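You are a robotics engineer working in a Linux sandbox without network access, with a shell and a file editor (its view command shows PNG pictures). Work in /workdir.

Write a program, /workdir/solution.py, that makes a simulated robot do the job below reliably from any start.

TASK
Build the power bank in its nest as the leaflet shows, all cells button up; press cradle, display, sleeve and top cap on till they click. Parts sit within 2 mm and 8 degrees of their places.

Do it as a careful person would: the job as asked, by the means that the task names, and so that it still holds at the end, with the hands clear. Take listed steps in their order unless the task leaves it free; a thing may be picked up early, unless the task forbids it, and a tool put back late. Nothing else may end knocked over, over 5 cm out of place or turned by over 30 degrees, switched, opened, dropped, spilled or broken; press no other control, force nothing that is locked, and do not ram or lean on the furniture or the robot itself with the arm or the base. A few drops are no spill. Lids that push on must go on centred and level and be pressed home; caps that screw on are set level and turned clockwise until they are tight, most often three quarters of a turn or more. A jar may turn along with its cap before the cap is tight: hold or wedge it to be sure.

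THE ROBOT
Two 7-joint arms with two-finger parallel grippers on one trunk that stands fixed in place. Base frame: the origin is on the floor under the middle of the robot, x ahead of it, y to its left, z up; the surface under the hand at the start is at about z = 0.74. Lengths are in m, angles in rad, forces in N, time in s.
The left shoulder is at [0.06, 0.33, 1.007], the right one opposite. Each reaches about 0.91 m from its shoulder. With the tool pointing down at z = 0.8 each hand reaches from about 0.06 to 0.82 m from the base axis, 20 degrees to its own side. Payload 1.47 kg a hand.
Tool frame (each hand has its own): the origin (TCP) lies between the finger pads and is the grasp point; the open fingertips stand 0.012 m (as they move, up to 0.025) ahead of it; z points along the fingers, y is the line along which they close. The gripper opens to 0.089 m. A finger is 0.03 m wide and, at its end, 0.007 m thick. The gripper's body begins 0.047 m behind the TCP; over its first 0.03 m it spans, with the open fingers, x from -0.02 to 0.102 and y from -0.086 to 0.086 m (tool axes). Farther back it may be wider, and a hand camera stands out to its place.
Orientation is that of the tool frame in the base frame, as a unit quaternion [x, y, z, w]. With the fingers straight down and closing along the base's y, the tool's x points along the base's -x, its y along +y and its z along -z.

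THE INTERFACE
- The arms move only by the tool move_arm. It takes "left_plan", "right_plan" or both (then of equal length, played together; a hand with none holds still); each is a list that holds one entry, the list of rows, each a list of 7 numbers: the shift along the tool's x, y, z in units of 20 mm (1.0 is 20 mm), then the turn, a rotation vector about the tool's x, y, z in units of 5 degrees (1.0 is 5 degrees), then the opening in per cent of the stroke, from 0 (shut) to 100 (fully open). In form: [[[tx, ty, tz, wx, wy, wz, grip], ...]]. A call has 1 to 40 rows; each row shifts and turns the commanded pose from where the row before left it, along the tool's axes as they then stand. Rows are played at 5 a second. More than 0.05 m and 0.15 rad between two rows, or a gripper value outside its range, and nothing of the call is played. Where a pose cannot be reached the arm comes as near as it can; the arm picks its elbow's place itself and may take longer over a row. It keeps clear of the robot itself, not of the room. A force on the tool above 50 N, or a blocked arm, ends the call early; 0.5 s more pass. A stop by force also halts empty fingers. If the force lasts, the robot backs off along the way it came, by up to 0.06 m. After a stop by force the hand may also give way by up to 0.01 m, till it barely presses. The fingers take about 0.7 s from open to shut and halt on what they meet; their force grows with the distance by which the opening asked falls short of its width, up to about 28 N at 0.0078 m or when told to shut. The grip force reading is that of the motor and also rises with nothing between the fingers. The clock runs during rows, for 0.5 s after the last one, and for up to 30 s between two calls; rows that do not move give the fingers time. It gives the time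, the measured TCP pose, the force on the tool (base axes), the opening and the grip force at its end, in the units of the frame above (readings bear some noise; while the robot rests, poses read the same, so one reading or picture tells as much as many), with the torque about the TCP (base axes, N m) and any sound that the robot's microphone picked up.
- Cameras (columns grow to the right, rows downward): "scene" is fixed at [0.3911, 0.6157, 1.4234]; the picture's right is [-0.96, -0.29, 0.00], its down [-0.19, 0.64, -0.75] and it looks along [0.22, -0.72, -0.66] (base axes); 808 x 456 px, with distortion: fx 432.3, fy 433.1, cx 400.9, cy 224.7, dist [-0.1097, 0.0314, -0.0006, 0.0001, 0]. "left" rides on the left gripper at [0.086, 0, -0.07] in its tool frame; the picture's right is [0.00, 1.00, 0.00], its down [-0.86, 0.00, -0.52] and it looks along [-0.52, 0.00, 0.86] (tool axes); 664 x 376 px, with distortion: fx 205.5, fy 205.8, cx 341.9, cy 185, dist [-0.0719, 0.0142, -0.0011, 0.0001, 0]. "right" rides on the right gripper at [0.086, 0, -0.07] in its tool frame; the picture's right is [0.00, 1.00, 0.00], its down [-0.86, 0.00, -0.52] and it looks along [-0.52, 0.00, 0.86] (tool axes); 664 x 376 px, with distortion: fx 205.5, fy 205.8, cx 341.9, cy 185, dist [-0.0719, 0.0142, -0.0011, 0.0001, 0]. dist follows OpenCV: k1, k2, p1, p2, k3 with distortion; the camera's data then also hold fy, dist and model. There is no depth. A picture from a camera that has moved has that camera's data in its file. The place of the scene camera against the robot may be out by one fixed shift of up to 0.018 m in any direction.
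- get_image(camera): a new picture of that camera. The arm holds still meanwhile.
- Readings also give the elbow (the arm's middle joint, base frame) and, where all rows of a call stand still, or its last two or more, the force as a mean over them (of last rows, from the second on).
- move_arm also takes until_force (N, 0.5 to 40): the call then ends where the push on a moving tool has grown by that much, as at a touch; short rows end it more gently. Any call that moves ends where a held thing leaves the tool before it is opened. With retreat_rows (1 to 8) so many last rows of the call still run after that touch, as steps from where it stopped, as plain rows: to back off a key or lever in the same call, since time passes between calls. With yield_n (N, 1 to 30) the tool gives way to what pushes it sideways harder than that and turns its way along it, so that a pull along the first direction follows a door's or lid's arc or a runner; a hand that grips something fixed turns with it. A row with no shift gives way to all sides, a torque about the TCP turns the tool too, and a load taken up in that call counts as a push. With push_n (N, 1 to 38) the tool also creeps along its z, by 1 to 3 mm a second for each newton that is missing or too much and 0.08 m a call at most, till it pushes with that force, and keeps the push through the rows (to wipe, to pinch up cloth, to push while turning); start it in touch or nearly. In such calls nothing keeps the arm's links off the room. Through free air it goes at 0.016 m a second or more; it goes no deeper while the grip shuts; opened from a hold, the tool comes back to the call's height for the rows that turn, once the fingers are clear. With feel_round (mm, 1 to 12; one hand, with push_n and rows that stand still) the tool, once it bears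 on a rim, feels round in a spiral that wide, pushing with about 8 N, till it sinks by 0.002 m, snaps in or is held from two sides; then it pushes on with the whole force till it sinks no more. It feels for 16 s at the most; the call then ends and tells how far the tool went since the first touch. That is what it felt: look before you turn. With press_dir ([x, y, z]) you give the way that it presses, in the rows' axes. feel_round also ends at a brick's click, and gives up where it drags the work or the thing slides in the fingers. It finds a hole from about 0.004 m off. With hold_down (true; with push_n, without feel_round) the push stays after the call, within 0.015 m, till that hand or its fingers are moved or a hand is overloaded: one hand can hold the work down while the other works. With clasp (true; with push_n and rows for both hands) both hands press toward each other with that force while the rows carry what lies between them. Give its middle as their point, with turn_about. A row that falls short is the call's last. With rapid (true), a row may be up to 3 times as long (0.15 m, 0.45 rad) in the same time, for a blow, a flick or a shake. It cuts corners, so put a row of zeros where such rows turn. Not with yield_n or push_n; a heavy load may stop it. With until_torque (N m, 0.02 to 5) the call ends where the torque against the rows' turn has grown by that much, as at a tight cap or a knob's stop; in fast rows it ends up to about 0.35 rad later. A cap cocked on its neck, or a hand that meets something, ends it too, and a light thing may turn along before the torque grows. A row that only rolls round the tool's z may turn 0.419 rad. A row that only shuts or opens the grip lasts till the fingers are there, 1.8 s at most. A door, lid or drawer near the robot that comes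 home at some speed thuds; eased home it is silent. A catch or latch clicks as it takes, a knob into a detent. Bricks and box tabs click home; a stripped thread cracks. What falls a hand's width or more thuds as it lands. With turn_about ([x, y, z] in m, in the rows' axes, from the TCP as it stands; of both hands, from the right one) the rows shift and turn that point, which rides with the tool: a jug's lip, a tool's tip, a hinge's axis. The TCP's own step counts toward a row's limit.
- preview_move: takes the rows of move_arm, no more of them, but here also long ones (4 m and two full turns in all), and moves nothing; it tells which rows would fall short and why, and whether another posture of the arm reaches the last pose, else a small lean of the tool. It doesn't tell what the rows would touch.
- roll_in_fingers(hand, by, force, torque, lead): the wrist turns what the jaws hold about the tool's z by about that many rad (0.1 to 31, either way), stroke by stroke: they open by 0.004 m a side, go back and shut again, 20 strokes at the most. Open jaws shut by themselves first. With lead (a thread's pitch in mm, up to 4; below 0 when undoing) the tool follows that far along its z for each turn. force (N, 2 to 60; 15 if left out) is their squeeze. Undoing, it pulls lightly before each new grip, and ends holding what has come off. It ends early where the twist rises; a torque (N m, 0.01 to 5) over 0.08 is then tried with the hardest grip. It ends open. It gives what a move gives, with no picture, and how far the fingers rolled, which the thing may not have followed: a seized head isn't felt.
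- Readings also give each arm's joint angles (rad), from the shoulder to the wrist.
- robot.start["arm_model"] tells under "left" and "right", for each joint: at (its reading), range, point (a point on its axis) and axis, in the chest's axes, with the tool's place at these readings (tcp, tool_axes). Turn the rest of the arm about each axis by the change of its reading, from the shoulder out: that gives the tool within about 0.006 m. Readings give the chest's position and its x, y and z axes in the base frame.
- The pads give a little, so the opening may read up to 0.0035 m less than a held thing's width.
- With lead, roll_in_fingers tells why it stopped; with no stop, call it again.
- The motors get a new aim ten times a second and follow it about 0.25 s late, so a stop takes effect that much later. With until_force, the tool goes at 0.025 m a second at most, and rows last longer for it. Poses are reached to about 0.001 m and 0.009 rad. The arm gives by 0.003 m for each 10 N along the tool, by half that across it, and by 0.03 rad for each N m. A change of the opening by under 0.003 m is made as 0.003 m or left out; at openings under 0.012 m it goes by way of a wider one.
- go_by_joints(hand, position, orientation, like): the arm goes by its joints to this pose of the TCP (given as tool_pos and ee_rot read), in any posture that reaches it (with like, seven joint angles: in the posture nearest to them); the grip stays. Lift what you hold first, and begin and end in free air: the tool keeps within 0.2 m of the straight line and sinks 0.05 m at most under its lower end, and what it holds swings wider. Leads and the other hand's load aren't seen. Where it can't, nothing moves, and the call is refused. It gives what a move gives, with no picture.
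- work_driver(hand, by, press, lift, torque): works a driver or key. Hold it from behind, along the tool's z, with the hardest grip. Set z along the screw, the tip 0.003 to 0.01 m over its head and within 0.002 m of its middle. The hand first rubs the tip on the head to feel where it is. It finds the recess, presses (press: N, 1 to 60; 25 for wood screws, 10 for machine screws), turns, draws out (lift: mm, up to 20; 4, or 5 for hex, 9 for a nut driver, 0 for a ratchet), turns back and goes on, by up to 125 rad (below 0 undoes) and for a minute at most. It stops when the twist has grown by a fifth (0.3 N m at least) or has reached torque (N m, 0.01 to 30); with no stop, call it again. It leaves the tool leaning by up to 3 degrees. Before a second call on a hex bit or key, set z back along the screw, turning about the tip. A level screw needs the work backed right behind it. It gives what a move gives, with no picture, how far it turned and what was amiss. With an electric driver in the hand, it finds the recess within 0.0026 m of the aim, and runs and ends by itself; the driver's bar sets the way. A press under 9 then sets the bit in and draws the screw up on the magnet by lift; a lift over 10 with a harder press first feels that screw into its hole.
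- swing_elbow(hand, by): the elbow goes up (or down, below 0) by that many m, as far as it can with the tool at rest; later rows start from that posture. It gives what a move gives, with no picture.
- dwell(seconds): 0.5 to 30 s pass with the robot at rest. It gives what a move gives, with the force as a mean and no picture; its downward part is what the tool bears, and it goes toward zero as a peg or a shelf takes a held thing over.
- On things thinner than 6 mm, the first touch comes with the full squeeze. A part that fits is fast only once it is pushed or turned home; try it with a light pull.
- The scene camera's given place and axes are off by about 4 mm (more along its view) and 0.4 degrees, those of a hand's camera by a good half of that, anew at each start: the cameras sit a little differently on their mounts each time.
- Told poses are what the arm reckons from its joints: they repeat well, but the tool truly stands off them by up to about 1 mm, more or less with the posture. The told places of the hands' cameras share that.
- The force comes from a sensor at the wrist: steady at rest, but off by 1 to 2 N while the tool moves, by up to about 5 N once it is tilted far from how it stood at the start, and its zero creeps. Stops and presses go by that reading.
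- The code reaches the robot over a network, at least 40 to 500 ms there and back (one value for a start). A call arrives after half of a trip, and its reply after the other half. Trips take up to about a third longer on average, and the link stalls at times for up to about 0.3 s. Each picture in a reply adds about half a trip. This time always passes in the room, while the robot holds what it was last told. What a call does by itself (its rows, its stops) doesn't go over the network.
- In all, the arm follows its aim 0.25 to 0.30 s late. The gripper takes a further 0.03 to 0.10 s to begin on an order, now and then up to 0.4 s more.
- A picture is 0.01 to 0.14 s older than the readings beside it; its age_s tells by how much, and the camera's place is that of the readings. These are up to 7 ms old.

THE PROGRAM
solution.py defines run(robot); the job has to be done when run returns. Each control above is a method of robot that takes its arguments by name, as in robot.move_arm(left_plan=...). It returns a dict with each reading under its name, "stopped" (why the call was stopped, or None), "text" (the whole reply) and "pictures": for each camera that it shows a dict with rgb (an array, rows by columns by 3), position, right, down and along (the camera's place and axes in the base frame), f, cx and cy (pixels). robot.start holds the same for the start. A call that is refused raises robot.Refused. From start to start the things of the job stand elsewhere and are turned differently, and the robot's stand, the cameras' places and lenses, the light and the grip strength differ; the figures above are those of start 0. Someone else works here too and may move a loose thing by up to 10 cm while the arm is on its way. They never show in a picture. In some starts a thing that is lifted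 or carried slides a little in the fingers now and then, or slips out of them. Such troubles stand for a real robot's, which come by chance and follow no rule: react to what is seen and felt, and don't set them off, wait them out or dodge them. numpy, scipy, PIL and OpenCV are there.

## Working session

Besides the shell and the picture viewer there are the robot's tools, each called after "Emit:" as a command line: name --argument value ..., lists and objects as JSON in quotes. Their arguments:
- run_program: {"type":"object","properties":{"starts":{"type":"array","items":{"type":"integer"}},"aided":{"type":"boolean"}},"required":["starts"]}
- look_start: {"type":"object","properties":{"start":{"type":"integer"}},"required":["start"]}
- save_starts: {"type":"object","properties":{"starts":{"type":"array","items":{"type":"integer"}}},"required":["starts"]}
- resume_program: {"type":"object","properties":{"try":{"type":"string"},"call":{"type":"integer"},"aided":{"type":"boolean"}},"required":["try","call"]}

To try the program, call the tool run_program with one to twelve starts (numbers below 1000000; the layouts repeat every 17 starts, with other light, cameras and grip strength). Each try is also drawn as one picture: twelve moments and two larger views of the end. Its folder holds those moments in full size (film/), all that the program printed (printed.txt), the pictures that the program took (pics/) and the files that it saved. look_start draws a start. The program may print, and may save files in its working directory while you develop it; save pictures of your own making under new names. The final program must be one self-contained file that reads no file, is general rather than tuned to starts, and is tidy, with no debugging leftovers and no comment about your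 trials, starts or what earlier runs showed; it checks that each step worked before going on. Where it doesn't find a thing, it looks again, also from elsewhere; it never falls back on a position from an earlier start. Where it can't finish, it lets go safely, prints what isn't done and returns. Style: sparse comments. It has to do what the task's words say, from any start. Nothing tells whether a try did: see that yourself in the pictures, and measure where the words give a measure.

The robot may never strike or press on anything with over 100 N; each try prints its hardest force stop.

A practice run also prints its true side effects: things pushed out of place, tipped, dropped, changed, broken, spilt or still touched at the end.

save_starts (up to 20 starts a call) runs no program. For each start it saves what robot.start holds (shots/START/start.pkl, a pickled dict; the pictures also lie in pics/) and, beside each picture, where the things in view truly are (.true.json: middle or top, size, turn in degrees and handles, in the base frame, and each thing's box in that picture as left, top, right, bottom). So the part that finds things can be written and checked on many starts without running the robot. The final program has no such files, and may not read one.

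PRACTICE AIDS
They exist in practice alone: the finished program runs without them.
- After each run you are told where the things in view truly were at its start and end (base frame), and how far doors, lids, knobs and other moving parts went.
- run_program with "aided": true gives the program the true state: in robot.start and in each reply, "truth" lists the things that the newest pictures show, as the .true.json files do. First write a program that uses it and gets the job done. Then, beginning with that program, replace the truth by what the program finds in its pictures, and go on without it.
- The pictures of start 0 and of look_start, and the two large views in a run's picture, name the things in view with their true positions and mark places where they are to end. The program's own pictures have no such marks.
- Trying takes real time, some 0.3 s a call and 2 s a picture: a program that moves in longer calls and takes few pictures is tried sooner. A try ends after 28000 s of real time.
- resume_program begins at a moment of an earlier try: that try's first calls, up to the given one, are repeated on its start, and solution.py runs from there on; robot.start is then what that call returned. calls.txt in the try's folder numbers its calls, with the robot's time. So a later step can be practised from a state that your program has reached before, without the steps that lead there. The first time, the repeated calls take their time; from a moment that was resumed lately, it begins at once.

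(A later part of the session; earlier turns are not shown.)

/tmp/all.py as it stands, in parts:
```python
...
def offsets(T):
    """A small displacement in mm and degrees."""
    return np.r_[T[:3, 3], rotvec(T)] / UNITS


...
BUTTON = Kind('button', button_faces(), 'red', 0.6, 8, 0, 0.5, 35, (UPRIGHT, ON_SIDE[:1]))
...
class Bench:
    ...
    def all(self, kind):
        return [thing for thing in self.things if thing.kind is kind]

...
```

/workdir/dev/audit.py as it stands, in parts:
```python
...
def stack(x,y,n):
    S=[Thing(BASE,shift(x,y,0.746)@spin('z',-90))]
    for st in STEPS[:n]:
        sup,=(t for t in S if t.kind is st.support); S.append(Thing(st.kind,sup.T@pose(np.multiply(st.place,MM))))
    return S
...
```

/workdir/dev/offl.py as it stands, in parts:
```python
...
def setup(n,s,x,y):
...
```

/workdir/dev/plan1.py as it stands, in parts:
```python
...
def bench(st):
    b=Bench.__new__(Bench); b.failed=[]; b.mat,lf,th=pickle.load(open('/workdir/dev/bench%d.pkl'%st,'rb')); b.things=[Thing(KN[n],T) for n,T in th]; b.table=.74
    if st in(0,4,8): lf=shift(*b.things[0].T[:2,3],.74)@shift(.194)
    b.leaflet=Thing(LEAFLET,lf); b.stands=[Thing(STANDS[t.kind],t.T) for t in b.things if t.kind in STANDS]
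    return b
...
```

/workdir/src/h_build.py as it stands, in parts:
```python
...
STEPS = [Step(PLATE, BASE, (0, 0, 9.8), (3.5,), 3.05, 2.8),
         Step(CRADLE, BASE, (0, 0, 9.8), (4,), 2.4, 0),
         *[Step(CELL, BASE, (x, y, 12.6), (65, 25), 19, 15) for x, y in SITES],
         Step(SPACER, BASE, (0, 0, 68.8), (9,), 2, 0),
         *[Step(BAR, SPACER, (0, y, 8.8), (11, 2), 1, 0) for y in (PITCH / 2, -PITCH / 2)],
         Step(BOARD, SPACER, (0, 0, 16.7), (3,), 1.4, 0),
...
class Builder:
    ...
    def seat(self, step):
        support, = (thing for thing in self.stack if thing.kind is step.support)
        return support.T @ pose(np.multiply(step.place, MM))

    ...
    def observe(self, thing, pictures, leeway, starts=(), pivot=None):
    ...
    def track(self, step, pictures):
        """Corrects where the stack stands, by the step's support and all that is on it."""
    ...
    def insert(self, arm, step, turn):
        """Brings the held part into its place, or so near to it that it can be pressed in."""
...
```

View /tmp/a.png

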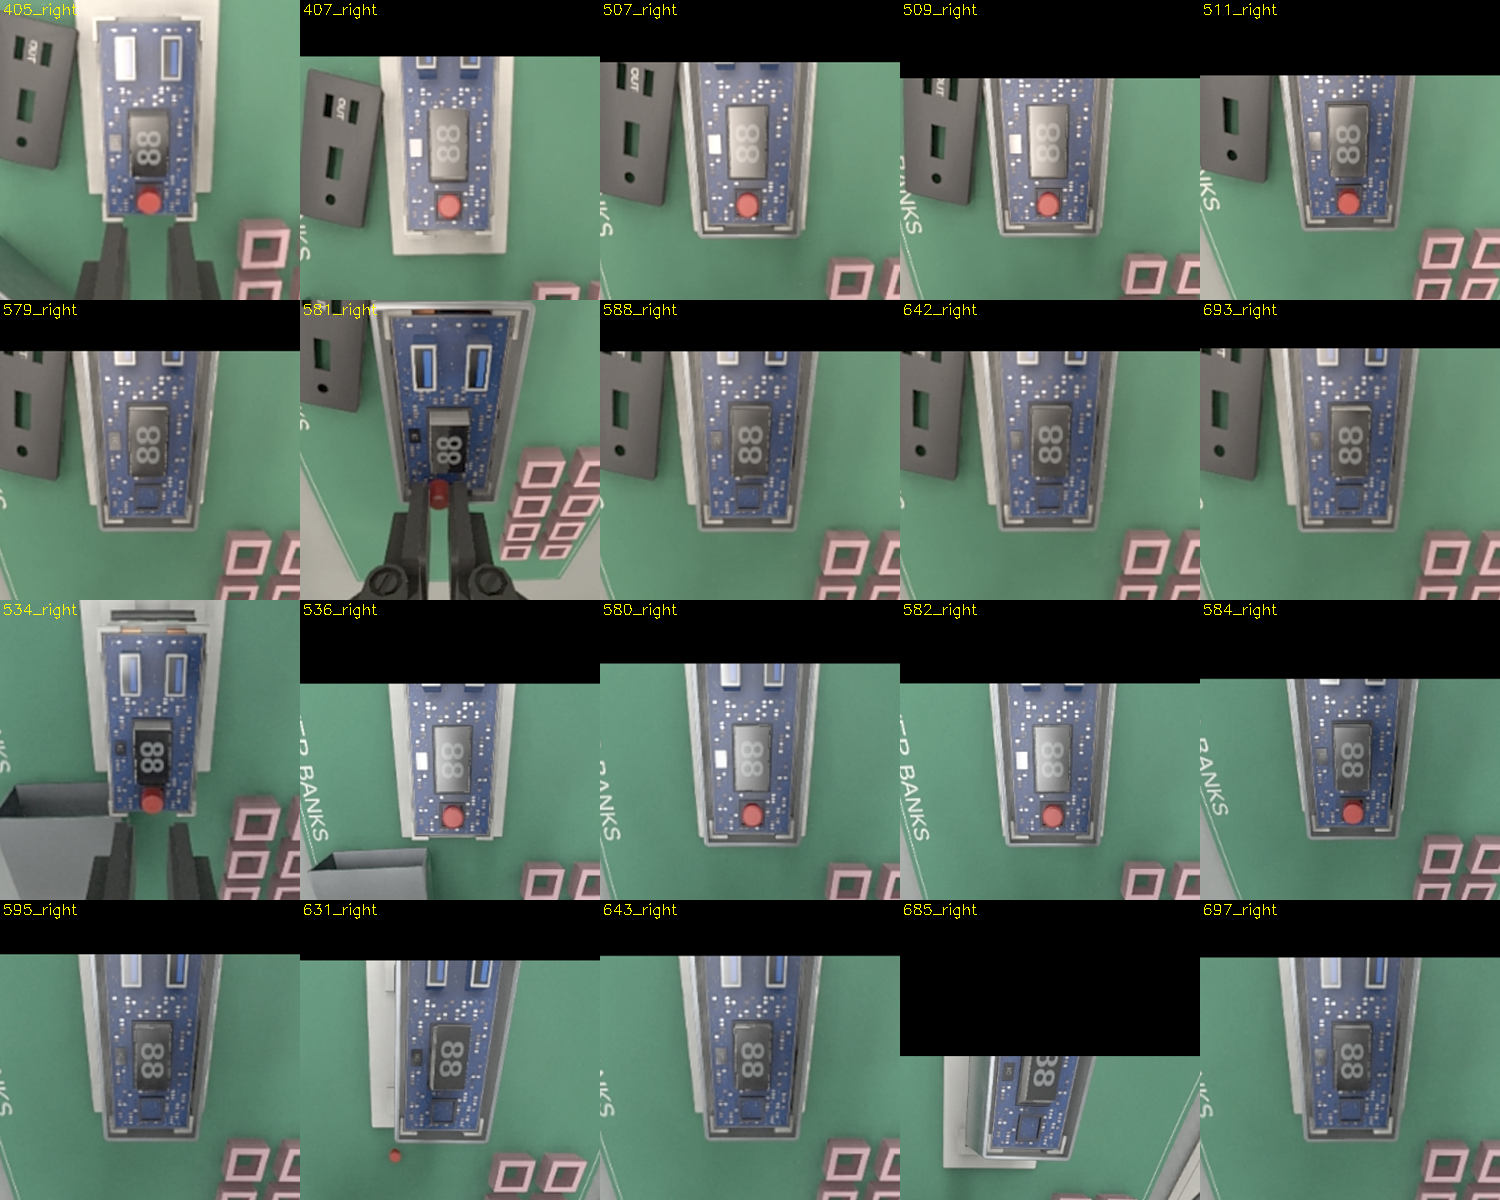

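```bash
cd /workdir; cat > dev/trk2.py <<'EOF'
import sys; sys.path.insert(0,'/workdir/dev')
from offl import *
for n,s,x,y,sets in ((73,207,.57,-.035,[(507,509),(588,),(642,),(693,)]),(73,213,.57,-.035,[(580,582),(595,),(643,),(697,)])):
    for nos in sets:
        for which in (15,17):
            B,get=setup(n,s,x,y); b,=B.bench.all(BUTTON); B.stack.remove(b); P=[get(k) for k in nos]
            print(s,nos,STEPS[which].support.name,end=' ')
            try: B.track(STEPS[which],P)
            except Trouble as e: print('   ',e); continue
            if len(nos)>1:
                b.T=B.seat(STEPS[15]); m=B.observe(b,P,(1,1,1.5,3,3,3)); print('    button',round(m.score,2),offsets(inv(b.T)@m.T))
EOF
python3 dev/trk2.py; grep -n "^def merged" -A8 src/*.py; grep -n "^def fit" -A62 src/d_vision.py
```

```text
207 (507, 509) charging board track charging board 0.35 [-0.774 -3.381 -0.005 -0.342] [-0.774 -3.381 -0.342]
    button 0.15 [-0.071  0.69  -0.048 -0.79  -0.125 -0.001]
207 (507, 509) spacer track spacer 0.4 [-0.699 -0.09  -0.009 -0.359] [-0.699 -0.09  -0.359]
    button 0.65 [ 0.1   -0.348 -0.583  0.5    0.36  -0.002]
207 (588,) charging board track charging board 0.45 [-0.746  0.492  0.014 -0.567] [-0.746  0.492 -0.567]
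207 (588,) spacer track spacer 0.42 [-0.741  0.48   0.02  -0.507] [-0.741  0.48  -0.507]
207 (642,) charging board track charging board 0.45 [-0.862  0.583  0.024 -0.586] [-0.862  0.583 -0.586]
207 (642,) spacer track spacer 0.42 [-0.852  0.567  0.024 -0.512] [-0.852  0.567 -0.512]
207 (693,) charging board track charging board 0.46 [-0.507  0.545  0.019 -0.479] [-0.507  0.545 -0.479]
207 (693,) spacer track spacer 0.44 [-0.506  0.518  0.025 -0.464] [-0.506  0.518 -0.464]
213 (580, 582) charging board track charging board 0.41 [-0.561 -0.301 -0.022  0.098] [-0.561 -0.301  0.098]
    button 0.68 [-0.234 -0.079 -0.722  0.335  0.152 -0.   ]
213 (580, 582) spacer track spacer 0.39 [-0.588 -0.346 -0.035  0.067] [-0.588 -0.346  0.067]
    button 0.68 [-0.245 -0.02  -0.688  0.296  0.207 -0.001]
213 (595,) charging board track charging board 0.43 [-0.648 -0.002  0.029  0.142] [-0.648 -0.002  0.142]
213 (595,) spacer track spacer 0.41 [-0.648  0.004  0.023  0.131] [-0.648  0.004  0.131]
213 (643,) charging board track charging board 0.41 [-0.756 -0.007  0.016  0.163] [-0.756 -0.007  0.163]
213 (643,) spacer track spacer 0.4 [-0.762 -0.029  0.007  0.091] [-0.762 -0.029  0.091]
213 (697,) charging board track charging board 0.42 [-0.42  -0.136  0.026  0.2  ] [-0.42  -0.136  0.2  ]
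213 (697,) spacer track spacer 0.4 [-0.414 -0.137  0.029  0.189] [-0.414 -0.137  0.189]
src/f_find.py:69:def merged(things, T):
src/f_find.py-70-    """The things as one shape at T."""
src/f_find.py-71-    return Shape([(corners, thing.kind.name + shade) for thing in things for corners, (_, shade)
src/f_find.py-72-                  in zip(apply(inv(T) @ thing.T, thing.kind.shape.quads) / MM, thing.kind.shape.faces)])
src/f_find.py-73-
src/f_find.py-74-
src/f_find.py-75-def balanced(picture):
src/f_find.py-76-    light = blur(picture.light, 0.7)
src/f_find.py-77-    green = (light[..., 1] > 2 * light[..., 0]) & (light[..., 1] > 1.3 * light[..., 2])
236:def fit(shape, T, pictures, leeway, zooms=(0.5, 1.0), cover=None, rounds=8, pivot=None):
237-    """Moves the shape from T until it matches the pictures. The leeway is in mm and degrees along the pivot's axes,
238-    or else along the room's axes at the shape's middle."""
239-    M = inv(pose(apply(T, shape.middle)) if pivot is None else pivot) @ T
240-    lever = np.block([[M[:3, :3], np.cross(M[:3, 3], M[:3, :3].T).T], [np.zeros((3, 3)), M[:3, :3]]])
241-    lever /= (np.maximum(leeway, 1e-3) * UNITS)[:, None]
242-    stiffness, start, results = lever.T @ lever, T, []
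243-    reach = norm(shape.high - shape.low) / 2
244-    for zoom in zooms:
245-        windows = [Window(picture, shape, T, zoom, cover=cover) for picture in pictures]
246-        before = np.zeros(6)
247-        for _ in range(rounds):
248-            results = [r for r in (window.compare(shape, T, zoom >= 1) for window in windows) if r]
249-            if not results:
250-                break
251-            away = inv(start) @ T
252-            hessian = sum(r['hessian'] for r in results) + stiffness
253-            step = np.linalg.solve(hessian, sum(r['gradient'] for r in results)
254-                                   - stiffness @ np.r_[away[:3, 3], rotvec(away)])
255-            same_way = step @ hessian @ before > 0.5 * np.sqrt((step @ hessian @ step) * (before @ hessian @ before))
256-            T, before = T @ twist(step * (1.8 if same_way else 1.0)), step
257-            if norm(step[:3]) + reach * norm(step[3:]) < 0.04 * MM / zoom ** 3:
258-                break
259-    return Match(shape, T, results)
```

```bash
cd /workdir; grep -n "def \|^class \|^STEPS" src/h_build.py; wc -l src/*.py; cat dev/trk2.py; cat dev/offl.py
```

```text
8:STEPS = [Step(PLATE, BASE, (0, 0, 9.8), (3.5,), 3.05, 2.8),
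24:class Builder:
25:    def __init__(self, robot):
30:    def clicked(self):
33:    def loose(self, kind):
36:    def open_steps(self):
40:    def seat(self, step):
46:    def clear_of_all(self, arm, tool):
53:    def travel(self, arm, tool, jaws=None):
59:    def park(self, arm):
64:    def withdraw(self):
70:    def fly(self, arm, tool, jaws):
86:    def hover(self, arm, tool, point, distance, jaws=None):
101:    def survey(self, outlooks):
109:    def calibrate(self, arm, pictures, nest_views=()):
121:        def misfit(x):
134:    def get_ready(self):
169:    def hunt(self, kind, pictures, hunches):
189:    def find_missing(self, pictures, hunches):
197:    def review(self, step):
220:    def observe(self, thing, pictures, leeway, starts=(), pivot=None):
229:    def recognise(self, thing, pictures, flat):
248:    def sight(self, thing, grasp):
265:    def check_ends(self, thing, match):
273:    def check_load(self, arm, picture):
290:    def track(self, step, pictures):
303:    def or_toppled(self, button, seat, match, pictures, lead=0.0):
310:    def inspect(self, arm, step, thing):
342:    def grip(self, thing, grasp):
356:    def pick(self, thing, grasp, pictures):
396:    def fetch(self, thing, grasp):
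405:    def release(self, arm, gap):
411:    def set_down(self, arm, goal):
424:    def hand_over(self, first, second):
454:    def nudge(self, thing, stroke):
477:    def slide(self, thing):
493:    def put_aside(self):
503:    def lower(self, arm, step, home):
505:        def height(T):
532:    def glance_at_button(self, picture):
538:    def insert(self, arm, step, turn):
540:        def home():
569:    def across(self, arm, point):
573:    def press(self, arm, step, thing):
582:        def gap():
596:    def comb(self, arm, step, bar):
608:    def press_sleeve(self, arm, step, sleeve):
630:    def route(self, step, thing):
652:    def plan(self, step):
654:        def awkward(thing):
665:    def centred(self, step, thing):
669:    def check_cap(self, arm, step, cap):
677:    def finish(self, arm, step, thing):
693:    def button_stays(self):
702:    def advance(self, step):
737:    def build(self):
760:def run(robot):
   101 src/a_core.py
    85 src/b_mesh.py
   165 src/c_parts.py
   259 src/d_vision.py
   212 src/e_arm.py
   487 src/f_find.py
   336 src/g_plan.py
   769 src/h_build.py
  2414 total
import sys; sys.path.insert(0,'/workdir/dev')
from offl import *
for n,s,x,y,sets in ((73,207,.57,-.035,[(507,509),(588,),(642,),(693,)]),(73,213,.57,-.035,[(580,582),(595,),(643,),(697,)])):
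    for nos in sets:
        for which in (15,17):
            B,get=setup(n,s,x,y); b,=B.bench.all(BUTTON); B.stack.remove(b); P=[get(k) for k in nos]
            print(s,nos,STEPS[which].support.name,end=' ')
            try: B.track(STEPS[which],P)
            except Trouble as e: print('   ',e); continue
            if len(nos)>1:
                b.T=B.seat(STEPS[15]); m=B.observe(b,P,(1,1,1.5,3,3,3)); print('    button',round(m.score,2),offsets(inv(b.T)@m.T))
import sys; sys.path.insert(0,'/workdir/dev')
from st import *
def pic(n,s,no,mount=CAMERA,opening=STROKE,bias=0):
    fn=glob.glob(rundir(n,s)+'/pics/%03d_*.json'%no)[0]; j=json.load(open(fn)); j['rgb']=cv2.imread(fn[:-4]+'png')[:,:,::-1]
    p=Picture(j,pose(np.zeros(3)+bias)@told(j)@inv(CAMERA),mount,opening); p.side='left' if 'left' in fn else 'right'; p.no=no; return p
def numbers(n,s): return sorted(int(os.path.basename(f).split('_')[0]) for f in glob.glob(rundir(n,s)+'/pics/*.png') if not os.path.basename(f).startswith('000'))
def setup(n,s,x,y):
    f='/tmp/setup_%d_%d.pkl'%(n,s)
    B=Builder.__new__(Builder); B.bench=Bench.__new__(Bench); B.nest=Thing(NEST,shift(x,y,.746)@spin('z',-90)); B.bench.things=[B.nest]; B.bench.stands=[]
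    class Ar: pass
    B.arms={h:Ar() for h in ('left','right')}
    if not os.path.exists(f):
        N=numbers(n,s); P=[pic(n,s,k) for k in N[:30]]
        V=[p for p in P[8:] if abs(abs(wrap(yaw_of(p.tool),360))-90)<3 and abs(p.tool[2,3]-.856)<.006 and norm(p.tool[:2,3]-(x,y))<.09][:4]
        out={}
        for i,h in enumerate([V[0].side,V[2].side]):
            a=B.arms[h]; a.hand=h; own=[p for p in P[:8] if p.side==h]; views=V[2*i:2*i+2]
            B.calibrate(a,own); 
            for p in views: p.frame=p.tool@a.mount
            B.calibrate(a,own,views); seen=levelled(B.observe(B.nest,views,(3,3,3,0,0,1)).T)
            if not i: B.nest.T=seen
            out[h]=(a.mount,B.nest.T[:3,3]-seen[:3,3])
        pickle.dump((out,B.nest.T),open(f,'wb'))
    out,B.nest.T=pickle.load(open(f,'rb'))
    for h in out: B.arms[h].mount,B.arms[h].bias=out[h]
    B.stack=[Thing(BASE,B.nest.T)]
    for st in STEPS[:-1]: B.stack.append(Thing(st.kind,B.seat(st)))
    B.bench.things+=B.stack
    def get(no,opening=STROKE):
        h=pic(n,s,no).side; return pic(n,s,no,B.arms[h].mount,opening,B.arms[h].bias)
    return B,get
```

```bash
cd /workdir; sed -n 1,330p src/h_build.py
```

```text
# ---------------------------------------------------------------- the job

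# In mm: the place in the frame of the support, the heights above it at which the part meets a rim, the height under
# which it is surely in, and the height from which it may be let slide home.
Step = collections.namedtuple('Step', 'kind support place rims seated drop')
STEPS = [Step(PLATE, BASE, (0, 0, 9.8), (3.5,), 3.05, 2.8),
         Step(CRADLE, BASE, (0, 0, 9.8), (4,), 2.4, 0),
         *[Step(CELL, BASE, (x, y, 12.6), (65, 25), 19, 15) for x, y in SITES],
         Step(SPACER, BASE, (0, 0, 68.8), (9,), 2, 0),
         *[Step(BAR, SPACER, (0, y, 8.8), (11, 2), 1, 0) for y in (PITCH / 2, -PITCH / 2)],
         Step(BOARD, SPACER, (0, 0, 16.7), (3,), 1.4, 0),
         Step(DISPLAY, BOARD, (6, 0, 1.7), (2.5,), 2.2, 0),
         Step(BUTTON, BOARD, (28.9, 0, 1.7), (2.5,), 1.1, 0),
         Step(SLEEVE, SPACER, (0, 0, -59), (79, 68, 28), 4, 0),
         Step(CAP, SPACER, (0, 0, 19), (6, 4), 3, 0)]
CLICKING = (CRADLE, DISPLAY, SLEEVE, CAP)
# Places (x, y to the hand's own side) and pitches from which each hand looks over the table, in two rounds.
OUTLOOKS = (((0.42, 0.3, -10), (0.66, 0.3, -15), (0.66, 0.1, -15), (0.42, 0.1, -10)),
            ((0.34, 0.22, 0), (0.52, 0.38, -10), (0.68, 0.2, -25), (0.54, 0.18, -10), (0.54, 0.02, -10)))


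class Builder:
    def __init__(self, robot):
        self.arms = [Arm(robot, 'left'), Arm(robot, 'right')]
        self.bench, self.nest, self.handled, self.stack, self.parked = None, None, None, [], set()

    @property
    def clicked(self):
        return any(arm.clicks for arm in self.arms)

    def loose(self, kind):
        return [thing for thing in self.bench.all(kind) if thing not in self.stack]

    def open_steps(self):
        placed, listed = [thing.kind for thing in self.stack], [step.kind for step in STEPS]
        return [step for i, step in enumerate(STEPS) if listed[:i].count(step.kind) >= placed.count(step.kind)]

    def seat(self, step):
        support, = (thing for thing in self.stack if thing.kind is step.support)
        return support.T @ pose(np.multiply(step.place, MM))

    # ---- moving about

    def clear_of_all(self, arm, tool):
        points = gripper_corners(tool, 0.0)
        if arm.load:
            points = np.r_[points, apply(tool @ arm.held, arm.load.kind.shape.corners)]
        ceiling = self.bench.ceiling(arm.load) if self.stack else 0.83
        return raised(tool, max(0, ceiling - points[:, 2].min()))

    def travel(self, arm, tool, jaws=None):
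        """Goes over everything to this pose, or to as far above it as is safe."""
        self.park(self.arms[arm is self.arms[0]])
        self.parked.discard(arm)
        self.fly(arm, tool, jaws)

    def park(self, arm):
        if arm not in self.parked:
            self.fly(arm, downward((0.27, 0.42 * arm.side, 1.02), 100 * arm.side), None)
            self.parked.add(arm)

    def withdraw(self):
        for arm in self.arms:
            self.park(arm)
        for arm in self.arms:
            self.fly(arm, downward((0.28, 0.22 * arm.side, 1.02), 180), None)

    def fly(self, arm, tool, jaws):
        start, end = self.clear_of_all(arm, arm.aim), self.clear_of_all(arm, tool)
        near = norm(rotvec(inv(start) @ end)) < 0.3 and norm(end[:3, 3] - start[:3, 3]) < 0.12
        if near and arm.sure and abs(arm.joints[2]) < 0.15:
            return arm.go(start, start, end, jaws=jaws)
        joints, first, sag = arm.chain.solve(end, 0.015), arm.chain.solve(start, 0.015), 0
        if joints is None:
            raise Trouble('a pose is out of reach')
        if first is not None:
            way = [arm.chain.forward(first + share * (joints - first))[0] for share in np.linspace(0, 1, 9)]
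            sag = max(0, max(self.clear_of_all(arm, T)[2, 3] - T[2, 3] for T in way) - 0.005)
        if start[2, 3] + sag > arm.aim[2, 3] + 0.003:
            arm.go(raised(start, sag))
        arm.by_joints(raised(end, sag), joints)
        arm.go(end, jaws=jaws)

    def hover(self, arm, tool, point, distance, jaws=None):
        """Goes to a pose turned like the tool from which the camera looks steeply down on the point."""
        for slant, height in ((0.35, 1), (0.7, 1), (1.0, 1), (1.0, 0.8), (0.0, 1), (0.0, 0.8)):
            ray = unit(slant * (tool @ CAMERA)[:3, 2] + (1 - slant) * tool[:3, 2])
            view = pose(point - height * distance * ray - (tool @ CAMERA)[:3, 3]) @ tool
            view[:3, 3] += ray / min(ray[2], -0.6) * (self.clear_of_all(arm, view)[2, 3] - view[2, 3])
            view = self.clear_of_all(arm, view)
            leaflet = apply(self.bench.leaflet.T, dots(LEAFLET))
            roomy = clearance(view, STROKE, leaflet) > 0.015 and self.bench.has_room_for(view)
            if roomy and arm.chain.solve(view) is not None:
                return self.travel(arm, view, jaws)
        self.travel(arm, tool, jaws)

    # ---- looking

    def survey(self, outlooks):
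        pictures = {}
        for arm in sorted(self.arms, key=lambda arm: arm in self.parked):
            for x, y, pitch in outlooks:
                self.travel(arm, downward((x, y * arm.side, 0.92), 180, pitch), None if arm.jaws == STROKE else STROKE)
                pictures[arm.look()] = arm
        return pictures

    def calibrate(self, arm, pictures, nest_views=()):
        """Finds how the camera sits on its mount, from the open fingers and from opposite views of the nest."""
        fingers = []
        for picture in pictures:
            whole, picture.hand = picture.hand, apply(picture.tool, Shape(linkage_faces(picture.opening)).quads)
            match = fit(Shape(finger_faces(picture.opening)), picture.tool, [picture], (4, 4, 4, 0.3, 0.3, 0.3))
            fingers.append(offsets(CAMERA @ inv(picture.frame) @ match.T))
            picture.hand = whole
        fingers = twist(np.median(fingers, 0) * UNITS)
        seen = [CAMERA @ inv(picture.frame) @ self.observe(self.nest, [picture], (3, 3, 3, 1, 1, 1)).T
                for picture in nest_views]

        def misfit(x):
            error = twist(x * UNITS)
            nests = [picture.tool @ error @ T for picture, T in zip(nest_views, seen)]
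            return np.concatenate([x / (3, 3, 3, 0.2, 0.2, 0.2),
                                   offsets(error @ fingers) / (0.12, 0.04, 0.15, 0.12, 0.3, 0.1),
                                   *(offsets(inv(a) @ b) / (0.15, 0.15, 1, 0.4, 0.4, 1)
                                     for a, b in zip(nests, nests[1:]))])

        arm.mount = twist(least_squares(misfit, np.zeros(6)).x * UNITS) @ CAMERA
        log('calibrate', arm.hand, offsets(arm.mount @ inv(CAMERA)), quiet=True)
        for picture in (*pictures, *nest_views):
            picture.frame = picture.tool @ arm.mount

    def get_ready(self):
        """Calibrates the cameras and finds the nest and all the parts."""
        for arm in self.arms:
            arm.raise_elbow()
        pictures = self.survey(OUTLOOKS[0])
        own = {arm: [picture for picture in pictures if pictures[picture] is arm] for arm in self.arms}
        for arm in self.arms:
            self.calibrate(arm, own[arm])
        pictures = list(pictures)
        self.bench = Bench(pictures)
        for kind in KINDS:
            self.bench.search(kind, pictures)
        self.find_missing(pictures[:], {})
        if NEST in self.bench.missing():
            raise Trouble('the nest is not to be seen')
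        self.nest, = self.bench.all(NEST)
        self.nest.T = self.nest.T @ spin('z', 180 * (self.nest.T[1, 0] > 0))
        for i, arm in enumerate(sorted(self.arms, key=lambda arm: arm in self.parked)):
            views = []
            for yaw in (90, 270):
                self.travel(arm, arm.chain.within_reach(downward(self.nest.T[:3, 3] + 0.11 * UP, yaw) @ shift(-0.05)))
                views.append(arm.look())
            self.calibrate(arm, own[arm], views)
            seen = levelled(self.observe(self.nest, views, (3, 3, 3, 0, 0, 1)).T)
            log('nest', arm.hand, seen[:3, 3] / MM, round(yaw_of(seen), 2))
            self.nest.T = self.nest.T if i else seen
            arm.rebase(self.nest.T[:3, 3] - seen[:3, 3])
        self.bench.table = self.nest.T[2, 3] - MAT
        for thing in self.bench.things:
            thing.T = self.bench.settled(thing.kind, thing.T)
        self.bench.stands = [Thing(STANDS[kind], thing.T) for kind in STANDS for thing in self.bench.all(kind)]
        self.stack = [Thing(BASE, self.nest.T)]
        self.bench.things += self.stack
        self.bench.at_first = [Thing(thing.kind, thing.T) for thing in self.bench.things]

    def hunt(self, kind, pictures, hunches):
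        """Looks from two sides at the likeliest place for a missing thing; tells whether it is there."""
        guess, bench = self.bench.likeliest(kind, pictures, hunches), self.bench
        if not guess:
            return False
        arm = self.arms[int(guess.middle[1] < 0)]
        point = np.clip(guess.top + 0.06 * UP, (0.3, -0.4, 0), (bench.leaflet.T[0, 3] - 0.04, 0.4, 1))
        for yaw in (90, 270):
            self.travel(arm, arm.chain.within_reach(self.clear_of_all(arm, downward(point, yaw))), STROKE)
            pictures.append(arm.look())
        match = bench.examine(kind, [guess.T], bench.views(pictures), tumbled=True)
        level = bench.grounded(kind, match.T)
        askew = offsets(inv(level) @ match.T) / np.repeat([1, 8 if kind.small else 1], 3)
        thing = Thing(kind, level if norm(askew) < 1.8 + 0.4 * kind.small else match.T)
        thing.take_after(hunches)
        found = match.score > kind.good - 0.08 and not bench.is_taken(thing)
        log('HUNT', kind.name, found, round(float(match.score), 2), guess.middle / MM, round(tilt_of(guess.T)), thing.middle / MM, round(tilt_of(thing.T), 1))
        (bench.things if found else bench.decoys).append(thing if found else guess)
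        return found

    def find_missing(self, pictures, hunches):
        for tries in range(3):
            if tries == 1 and self.bench.missing():
                pictures += self.survey(OUTLOOKS[1])
            for kind in self.bench.missing():
                while kind in self.bench.missing() and self.hunt(kind, pictures, hunches.get(kind, [])):
                    pass

    def review(self, step):
        """Empties the hands and finds the loose things anew."""
        self.put_aside()
        pictures, bench, hunches = list(self.survey(OUTLOOKS[0])), self.bench, collections.defaultdict(list)
        bench.follow(self.nest, pictures)
        loose = [thing for thing in bench.things if thing not in (self.nest, *self.stack)]
        bench.things = [self.nest, *self.stack]
        views = bench.views(pictures)
        for thing in loose:
            if not thing.lost and thing is not self.handled:
                bench.confirm(thing, views)
        for thing in [thing for thing in loose if thing not in bench.things]:
            hunches[thing.kind] += [thing.T, bench.grounded(thing.kind, thing.T)]
        if step.kind in bench.missing():
            seated = Thing(step.kind, self.seat(step))
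            seated.take_after(hunches[step.kind])
            bench.confirm(seated, views)
            hunches[step.kind].append(raised(seated.T, step.rims[-1] * MM))
            if step.kind is BUTTON:  # it may have rolled on the board
                hunches[BUTTON] += [BUTTON.turned(seated.T @ shift(x * MM, y * MM), spin('y', 90))
                                    for x in range(-38, 7, 11) for y in (-12, 12)]
        self.find_missing(pictures, hunches)

    def observe(self, thing, pictures, leeway, starts=(), pivot=None):
        near = [other for other in self.bench.things if other is not thing and norm(other.middle - thing.middle) < 0.16]
        starts = starts or [thing.T]
        matches = [fit(thing.kind.shape, T, pictures, leeway, cover=quads_of(near), pivot=pivot) for T in starts]
        for match, T in zip(matches, starts):
            match.T = match.T @ spin('z', 0 if thing.kind.period else -yaw_of(inv(T) @ match.T))
            match.score -= 0.02 * (T is not starts[0]) + 0.1 * any(2 * match.contrast < m.contrast for m in matches)
        return best_of(matches)

    def recognise(self, thing, pictures, flat):
        """Fits a loose thing, which may lie otherwise than was thought."""
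        kind = thing.kind
        starts = [kind.turned(thing.T, turn) for turn in LOOK_ALIKES.get(kind, ())]
        starts = [thing.T] + [self.bench.grounded(kind, T) if flat else T for T in starts]
        if kind.small:
            nudges = np.diag([2.5, 2.5, 3, 15, 15, 0] * UNITS)[:2 if flat else 5]
            starts += [pose(thing.middle) @ twist(nudge) @ pose(-thing.middle) @ thing.T
                       for nudge in (*nudges, *-nudges)]
        leeway = (4, 4, 0.2, 0, 0, 30 if kind is BUTTON else 5) if flat else (4, 4, 2.5, 6, 6, 6)
        match = self.observe(thing, pictures, leeway, starts)
        if match.score < 0.8 * kind.good:
            starts = [shift(x, y) @ T for x, y in circle(0, 0, 0.007, 5) for T in starts]
            match = best_of([match, self.observe(thing, pictures, (4, 4, 1, 4, 4, 10), starts)])
        turn = rotvec(inv(thing.T) @ match.T)
        if kind.small and not flat and 0.15 < norm(turn) < 0.3:  # so small a thing's lean is not seen well
            match.T = kind.turned(match.T, twist(np.r_[0, 0, 0, -turn / 2]))
        return match

    def sight(self, thing, grasp):
        """Looks closely at a loose thing; gives the pictures if it lies as the grasp was planned for."""
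        arm, kind, before = grasp.arm, thing.kind, thing.T
        self.hover(arm, thing.T @ grasp.hold, thing.top, 0.12, grasp.opening)
        pictures, flat = [arm.look()], self.bench.lies_flat(kind, thing.T)
        if not flat or tilt_of(arm.aim) < 150:
            self.travel(arm, thing.T @ grasp.hold)
            pictures.append(arm.look())
        match = self.recognise(thing, pictures, flat)
        log('sight', kind.name, round(float(match.score), 2), offsets(inv(before) @ match.T), apply(match.T, kind.shape.middle) / MM, tilt_of(match.T).round(1), len(pictures))
        doubted = sum(norm(decoy.middle - thing.middle) < 0.008 for decoy in self.bench.decoys)
        if match.score < (0.7 - 0.15 * doubted) * kind.good or match.faint:
            self.bench.decoys.append(thing)
            raise Trouble(f'the {kind.name} is not where it was seen')
        thing.T, thing.score = self.bench.settled(kind, match.T) if flat else levelled(match.T), match.score
        return pictures if still_suits(grasp, before, thing.T) else None

    def check_ends(self, thing, match):
        if match.reversed:
            thing.turn_over()
            for arm in self.arms:
                if arm.load is thing:
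                    arm.take(thing, inv(arm.T) @ thing.T)
            raise Trouble(f'the {thing.kind.name} is the other way round')

    def check_load(self, arm, picture):
        """Corrects the pose of what the hand holds, which may have slid down or swung in the fingers."""
        thing, tool = arm.load, picture.tool
        plumb = spin('y', np.degrees(np.arctan2(-tool[2, 0], -tool[2, 2])))
        thing.T, pads = tool @ arm.held, tool @ shift(z=tip_ahead(arm.opening) - 4 * MM) @ plumb
        matches = []
        for sink, swing in itertools.product((0, 0.5, 4.5, 9), (0.6, 8)):
            start = pads @ shift(z=sink * MM) @ inv(pads) @ thing.T
            match = self.observe(thing, [picture], (0.5, 0.25, 5 if sink else 0.15, 1, swing, 0.3), [start], pads)
            risen = (inv(pads) @ match.T @ inv(tool @ arm.taken) @ pads)[2, 3] < -0.5 * MM
            out = apply(inv(tool) @ match.T, thing.kind.shape.corners)[:, 2].min() > tip_ahead(arm.opening) - MM
            match.score -= 0.025 * (swing > 1) + (1 if risen or out else 0.022 + 0.007 * sink) * (sink > 0)
            matches.append(match)
        log('in hand', thing.kind.name, np.array([m.score for m in matches]), (['', 'SWUNG'] + 3 * ['SLID', 'SLIDSWUNG'])[matches.index(best_of(matches))], offsets(inv(pads) @ best_of(matches).T @ inv(thing.T) @ pads))
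        thing.T = best_of(matches).T
        arm.held = inv(tool) @ thing.T

    def track(self, step, pictures):
        """Corrects where the stack stands, by the step's support and all that is on it."""
        upper = self.stack[[thing.kind for thing in self.stack].index(step.support):]
        T = upper[0].T
        others = [thing for thing in self.bench.things if thing not in upper and norm(thing.middle - T[:3, 3]) < 0.25]
        match = fit(merged(upper, T), T, pictures, (2, 2, 0.2, 0, 0, 1), cover=quads_of(others), rounds=6)
        log('track', step.support.name, round(float(match.score), 2), offsets(inv(T) @ match.T)[[0, 1, 2, 5]], offsets(inv(self.nest.T) @ match.T)[[0, 1, 5]])
        if match.score < 0.15 or norm((match.T - self.nest.T)[:2, 3]) > 4 * MM:
            raise Trouble(f'the {step.support.name} is not to be seen in the nest')
        correction = shift(*match.T[:2, 3], T[2, 3]) @ spin('z', yaw_of(match.T)) @ inv(T)
        for thing in self.stack:
            thing.T = correction @ thing.T

    def or_toppled(self, button, seat, match, pictures, lead=0.0):
        """The match of the standing button, unless the pictures rather show it toppled."""
        starts = [BUTTON.turned(seat, spin('z', yaw) @ spin('y', 70)) for yaw in range(0, 360, 45)]
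        toppled = self.observe(button, pictures, (1.5, 1.5, 2, 15, 15, 20), starts)
        log('toppled', round(float(match.score), 2), round(float(toppled.score), 2), round(tilt_of(toppled.T)))
        return toppled if toppled.score > match.score + lead and 30 < tilt_of(toppled.T) < 150 else match

    def inspect(self, arm, step, thing):
        """Looks at a part that was let go, if need be from above too; tells whether it is in its place. The button
        always gets both looks, since from one side it may seem to stand when it has toppled."""
        kind, yaw = thing.kind, yaw_of(inv(self.seat(step)) @ thing.T)
        left = thing.T @ spin('z', wrap(yaw, kind.period or 1) - yaw)
        pictures, top = [arm.look()] if kind is BUTTON else [], shift(z=kind.size[2])
        for heights in ((0,), (0, 4, 10, 16, 22))[len(pictures):]:
            thing.T = self.seat(step)
            if pictures:
                self.hover(arm, arm.aim, thing.top, 0.1 if kind.small else 0.13)
            pictures.append(arm.look())
            if kind is not CAP:
                self.track(step, pictures)
            seat = self.seat(step)
            aside = [seat @ shift(0, y * MM, MM) for y in (-3, 3) if kind is BAR]
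            starts = [raised(seat, h * MM) for h in heights] + [left, *aside] * (len(pictures) > 1)
            match = self.observe(thing, pictures, (1, 1, 1.5, 3, 3, 3), starts)
            if kind is BUTTON:
                match = self.or_toppled(thing, seat, match, pictures)
            thing.T, error = match.T, offsets(inv(seat @ top) @ match.T @ top)
            thing.score = self.bench.novelty(thing, pictures) * (not match.reversed)
```

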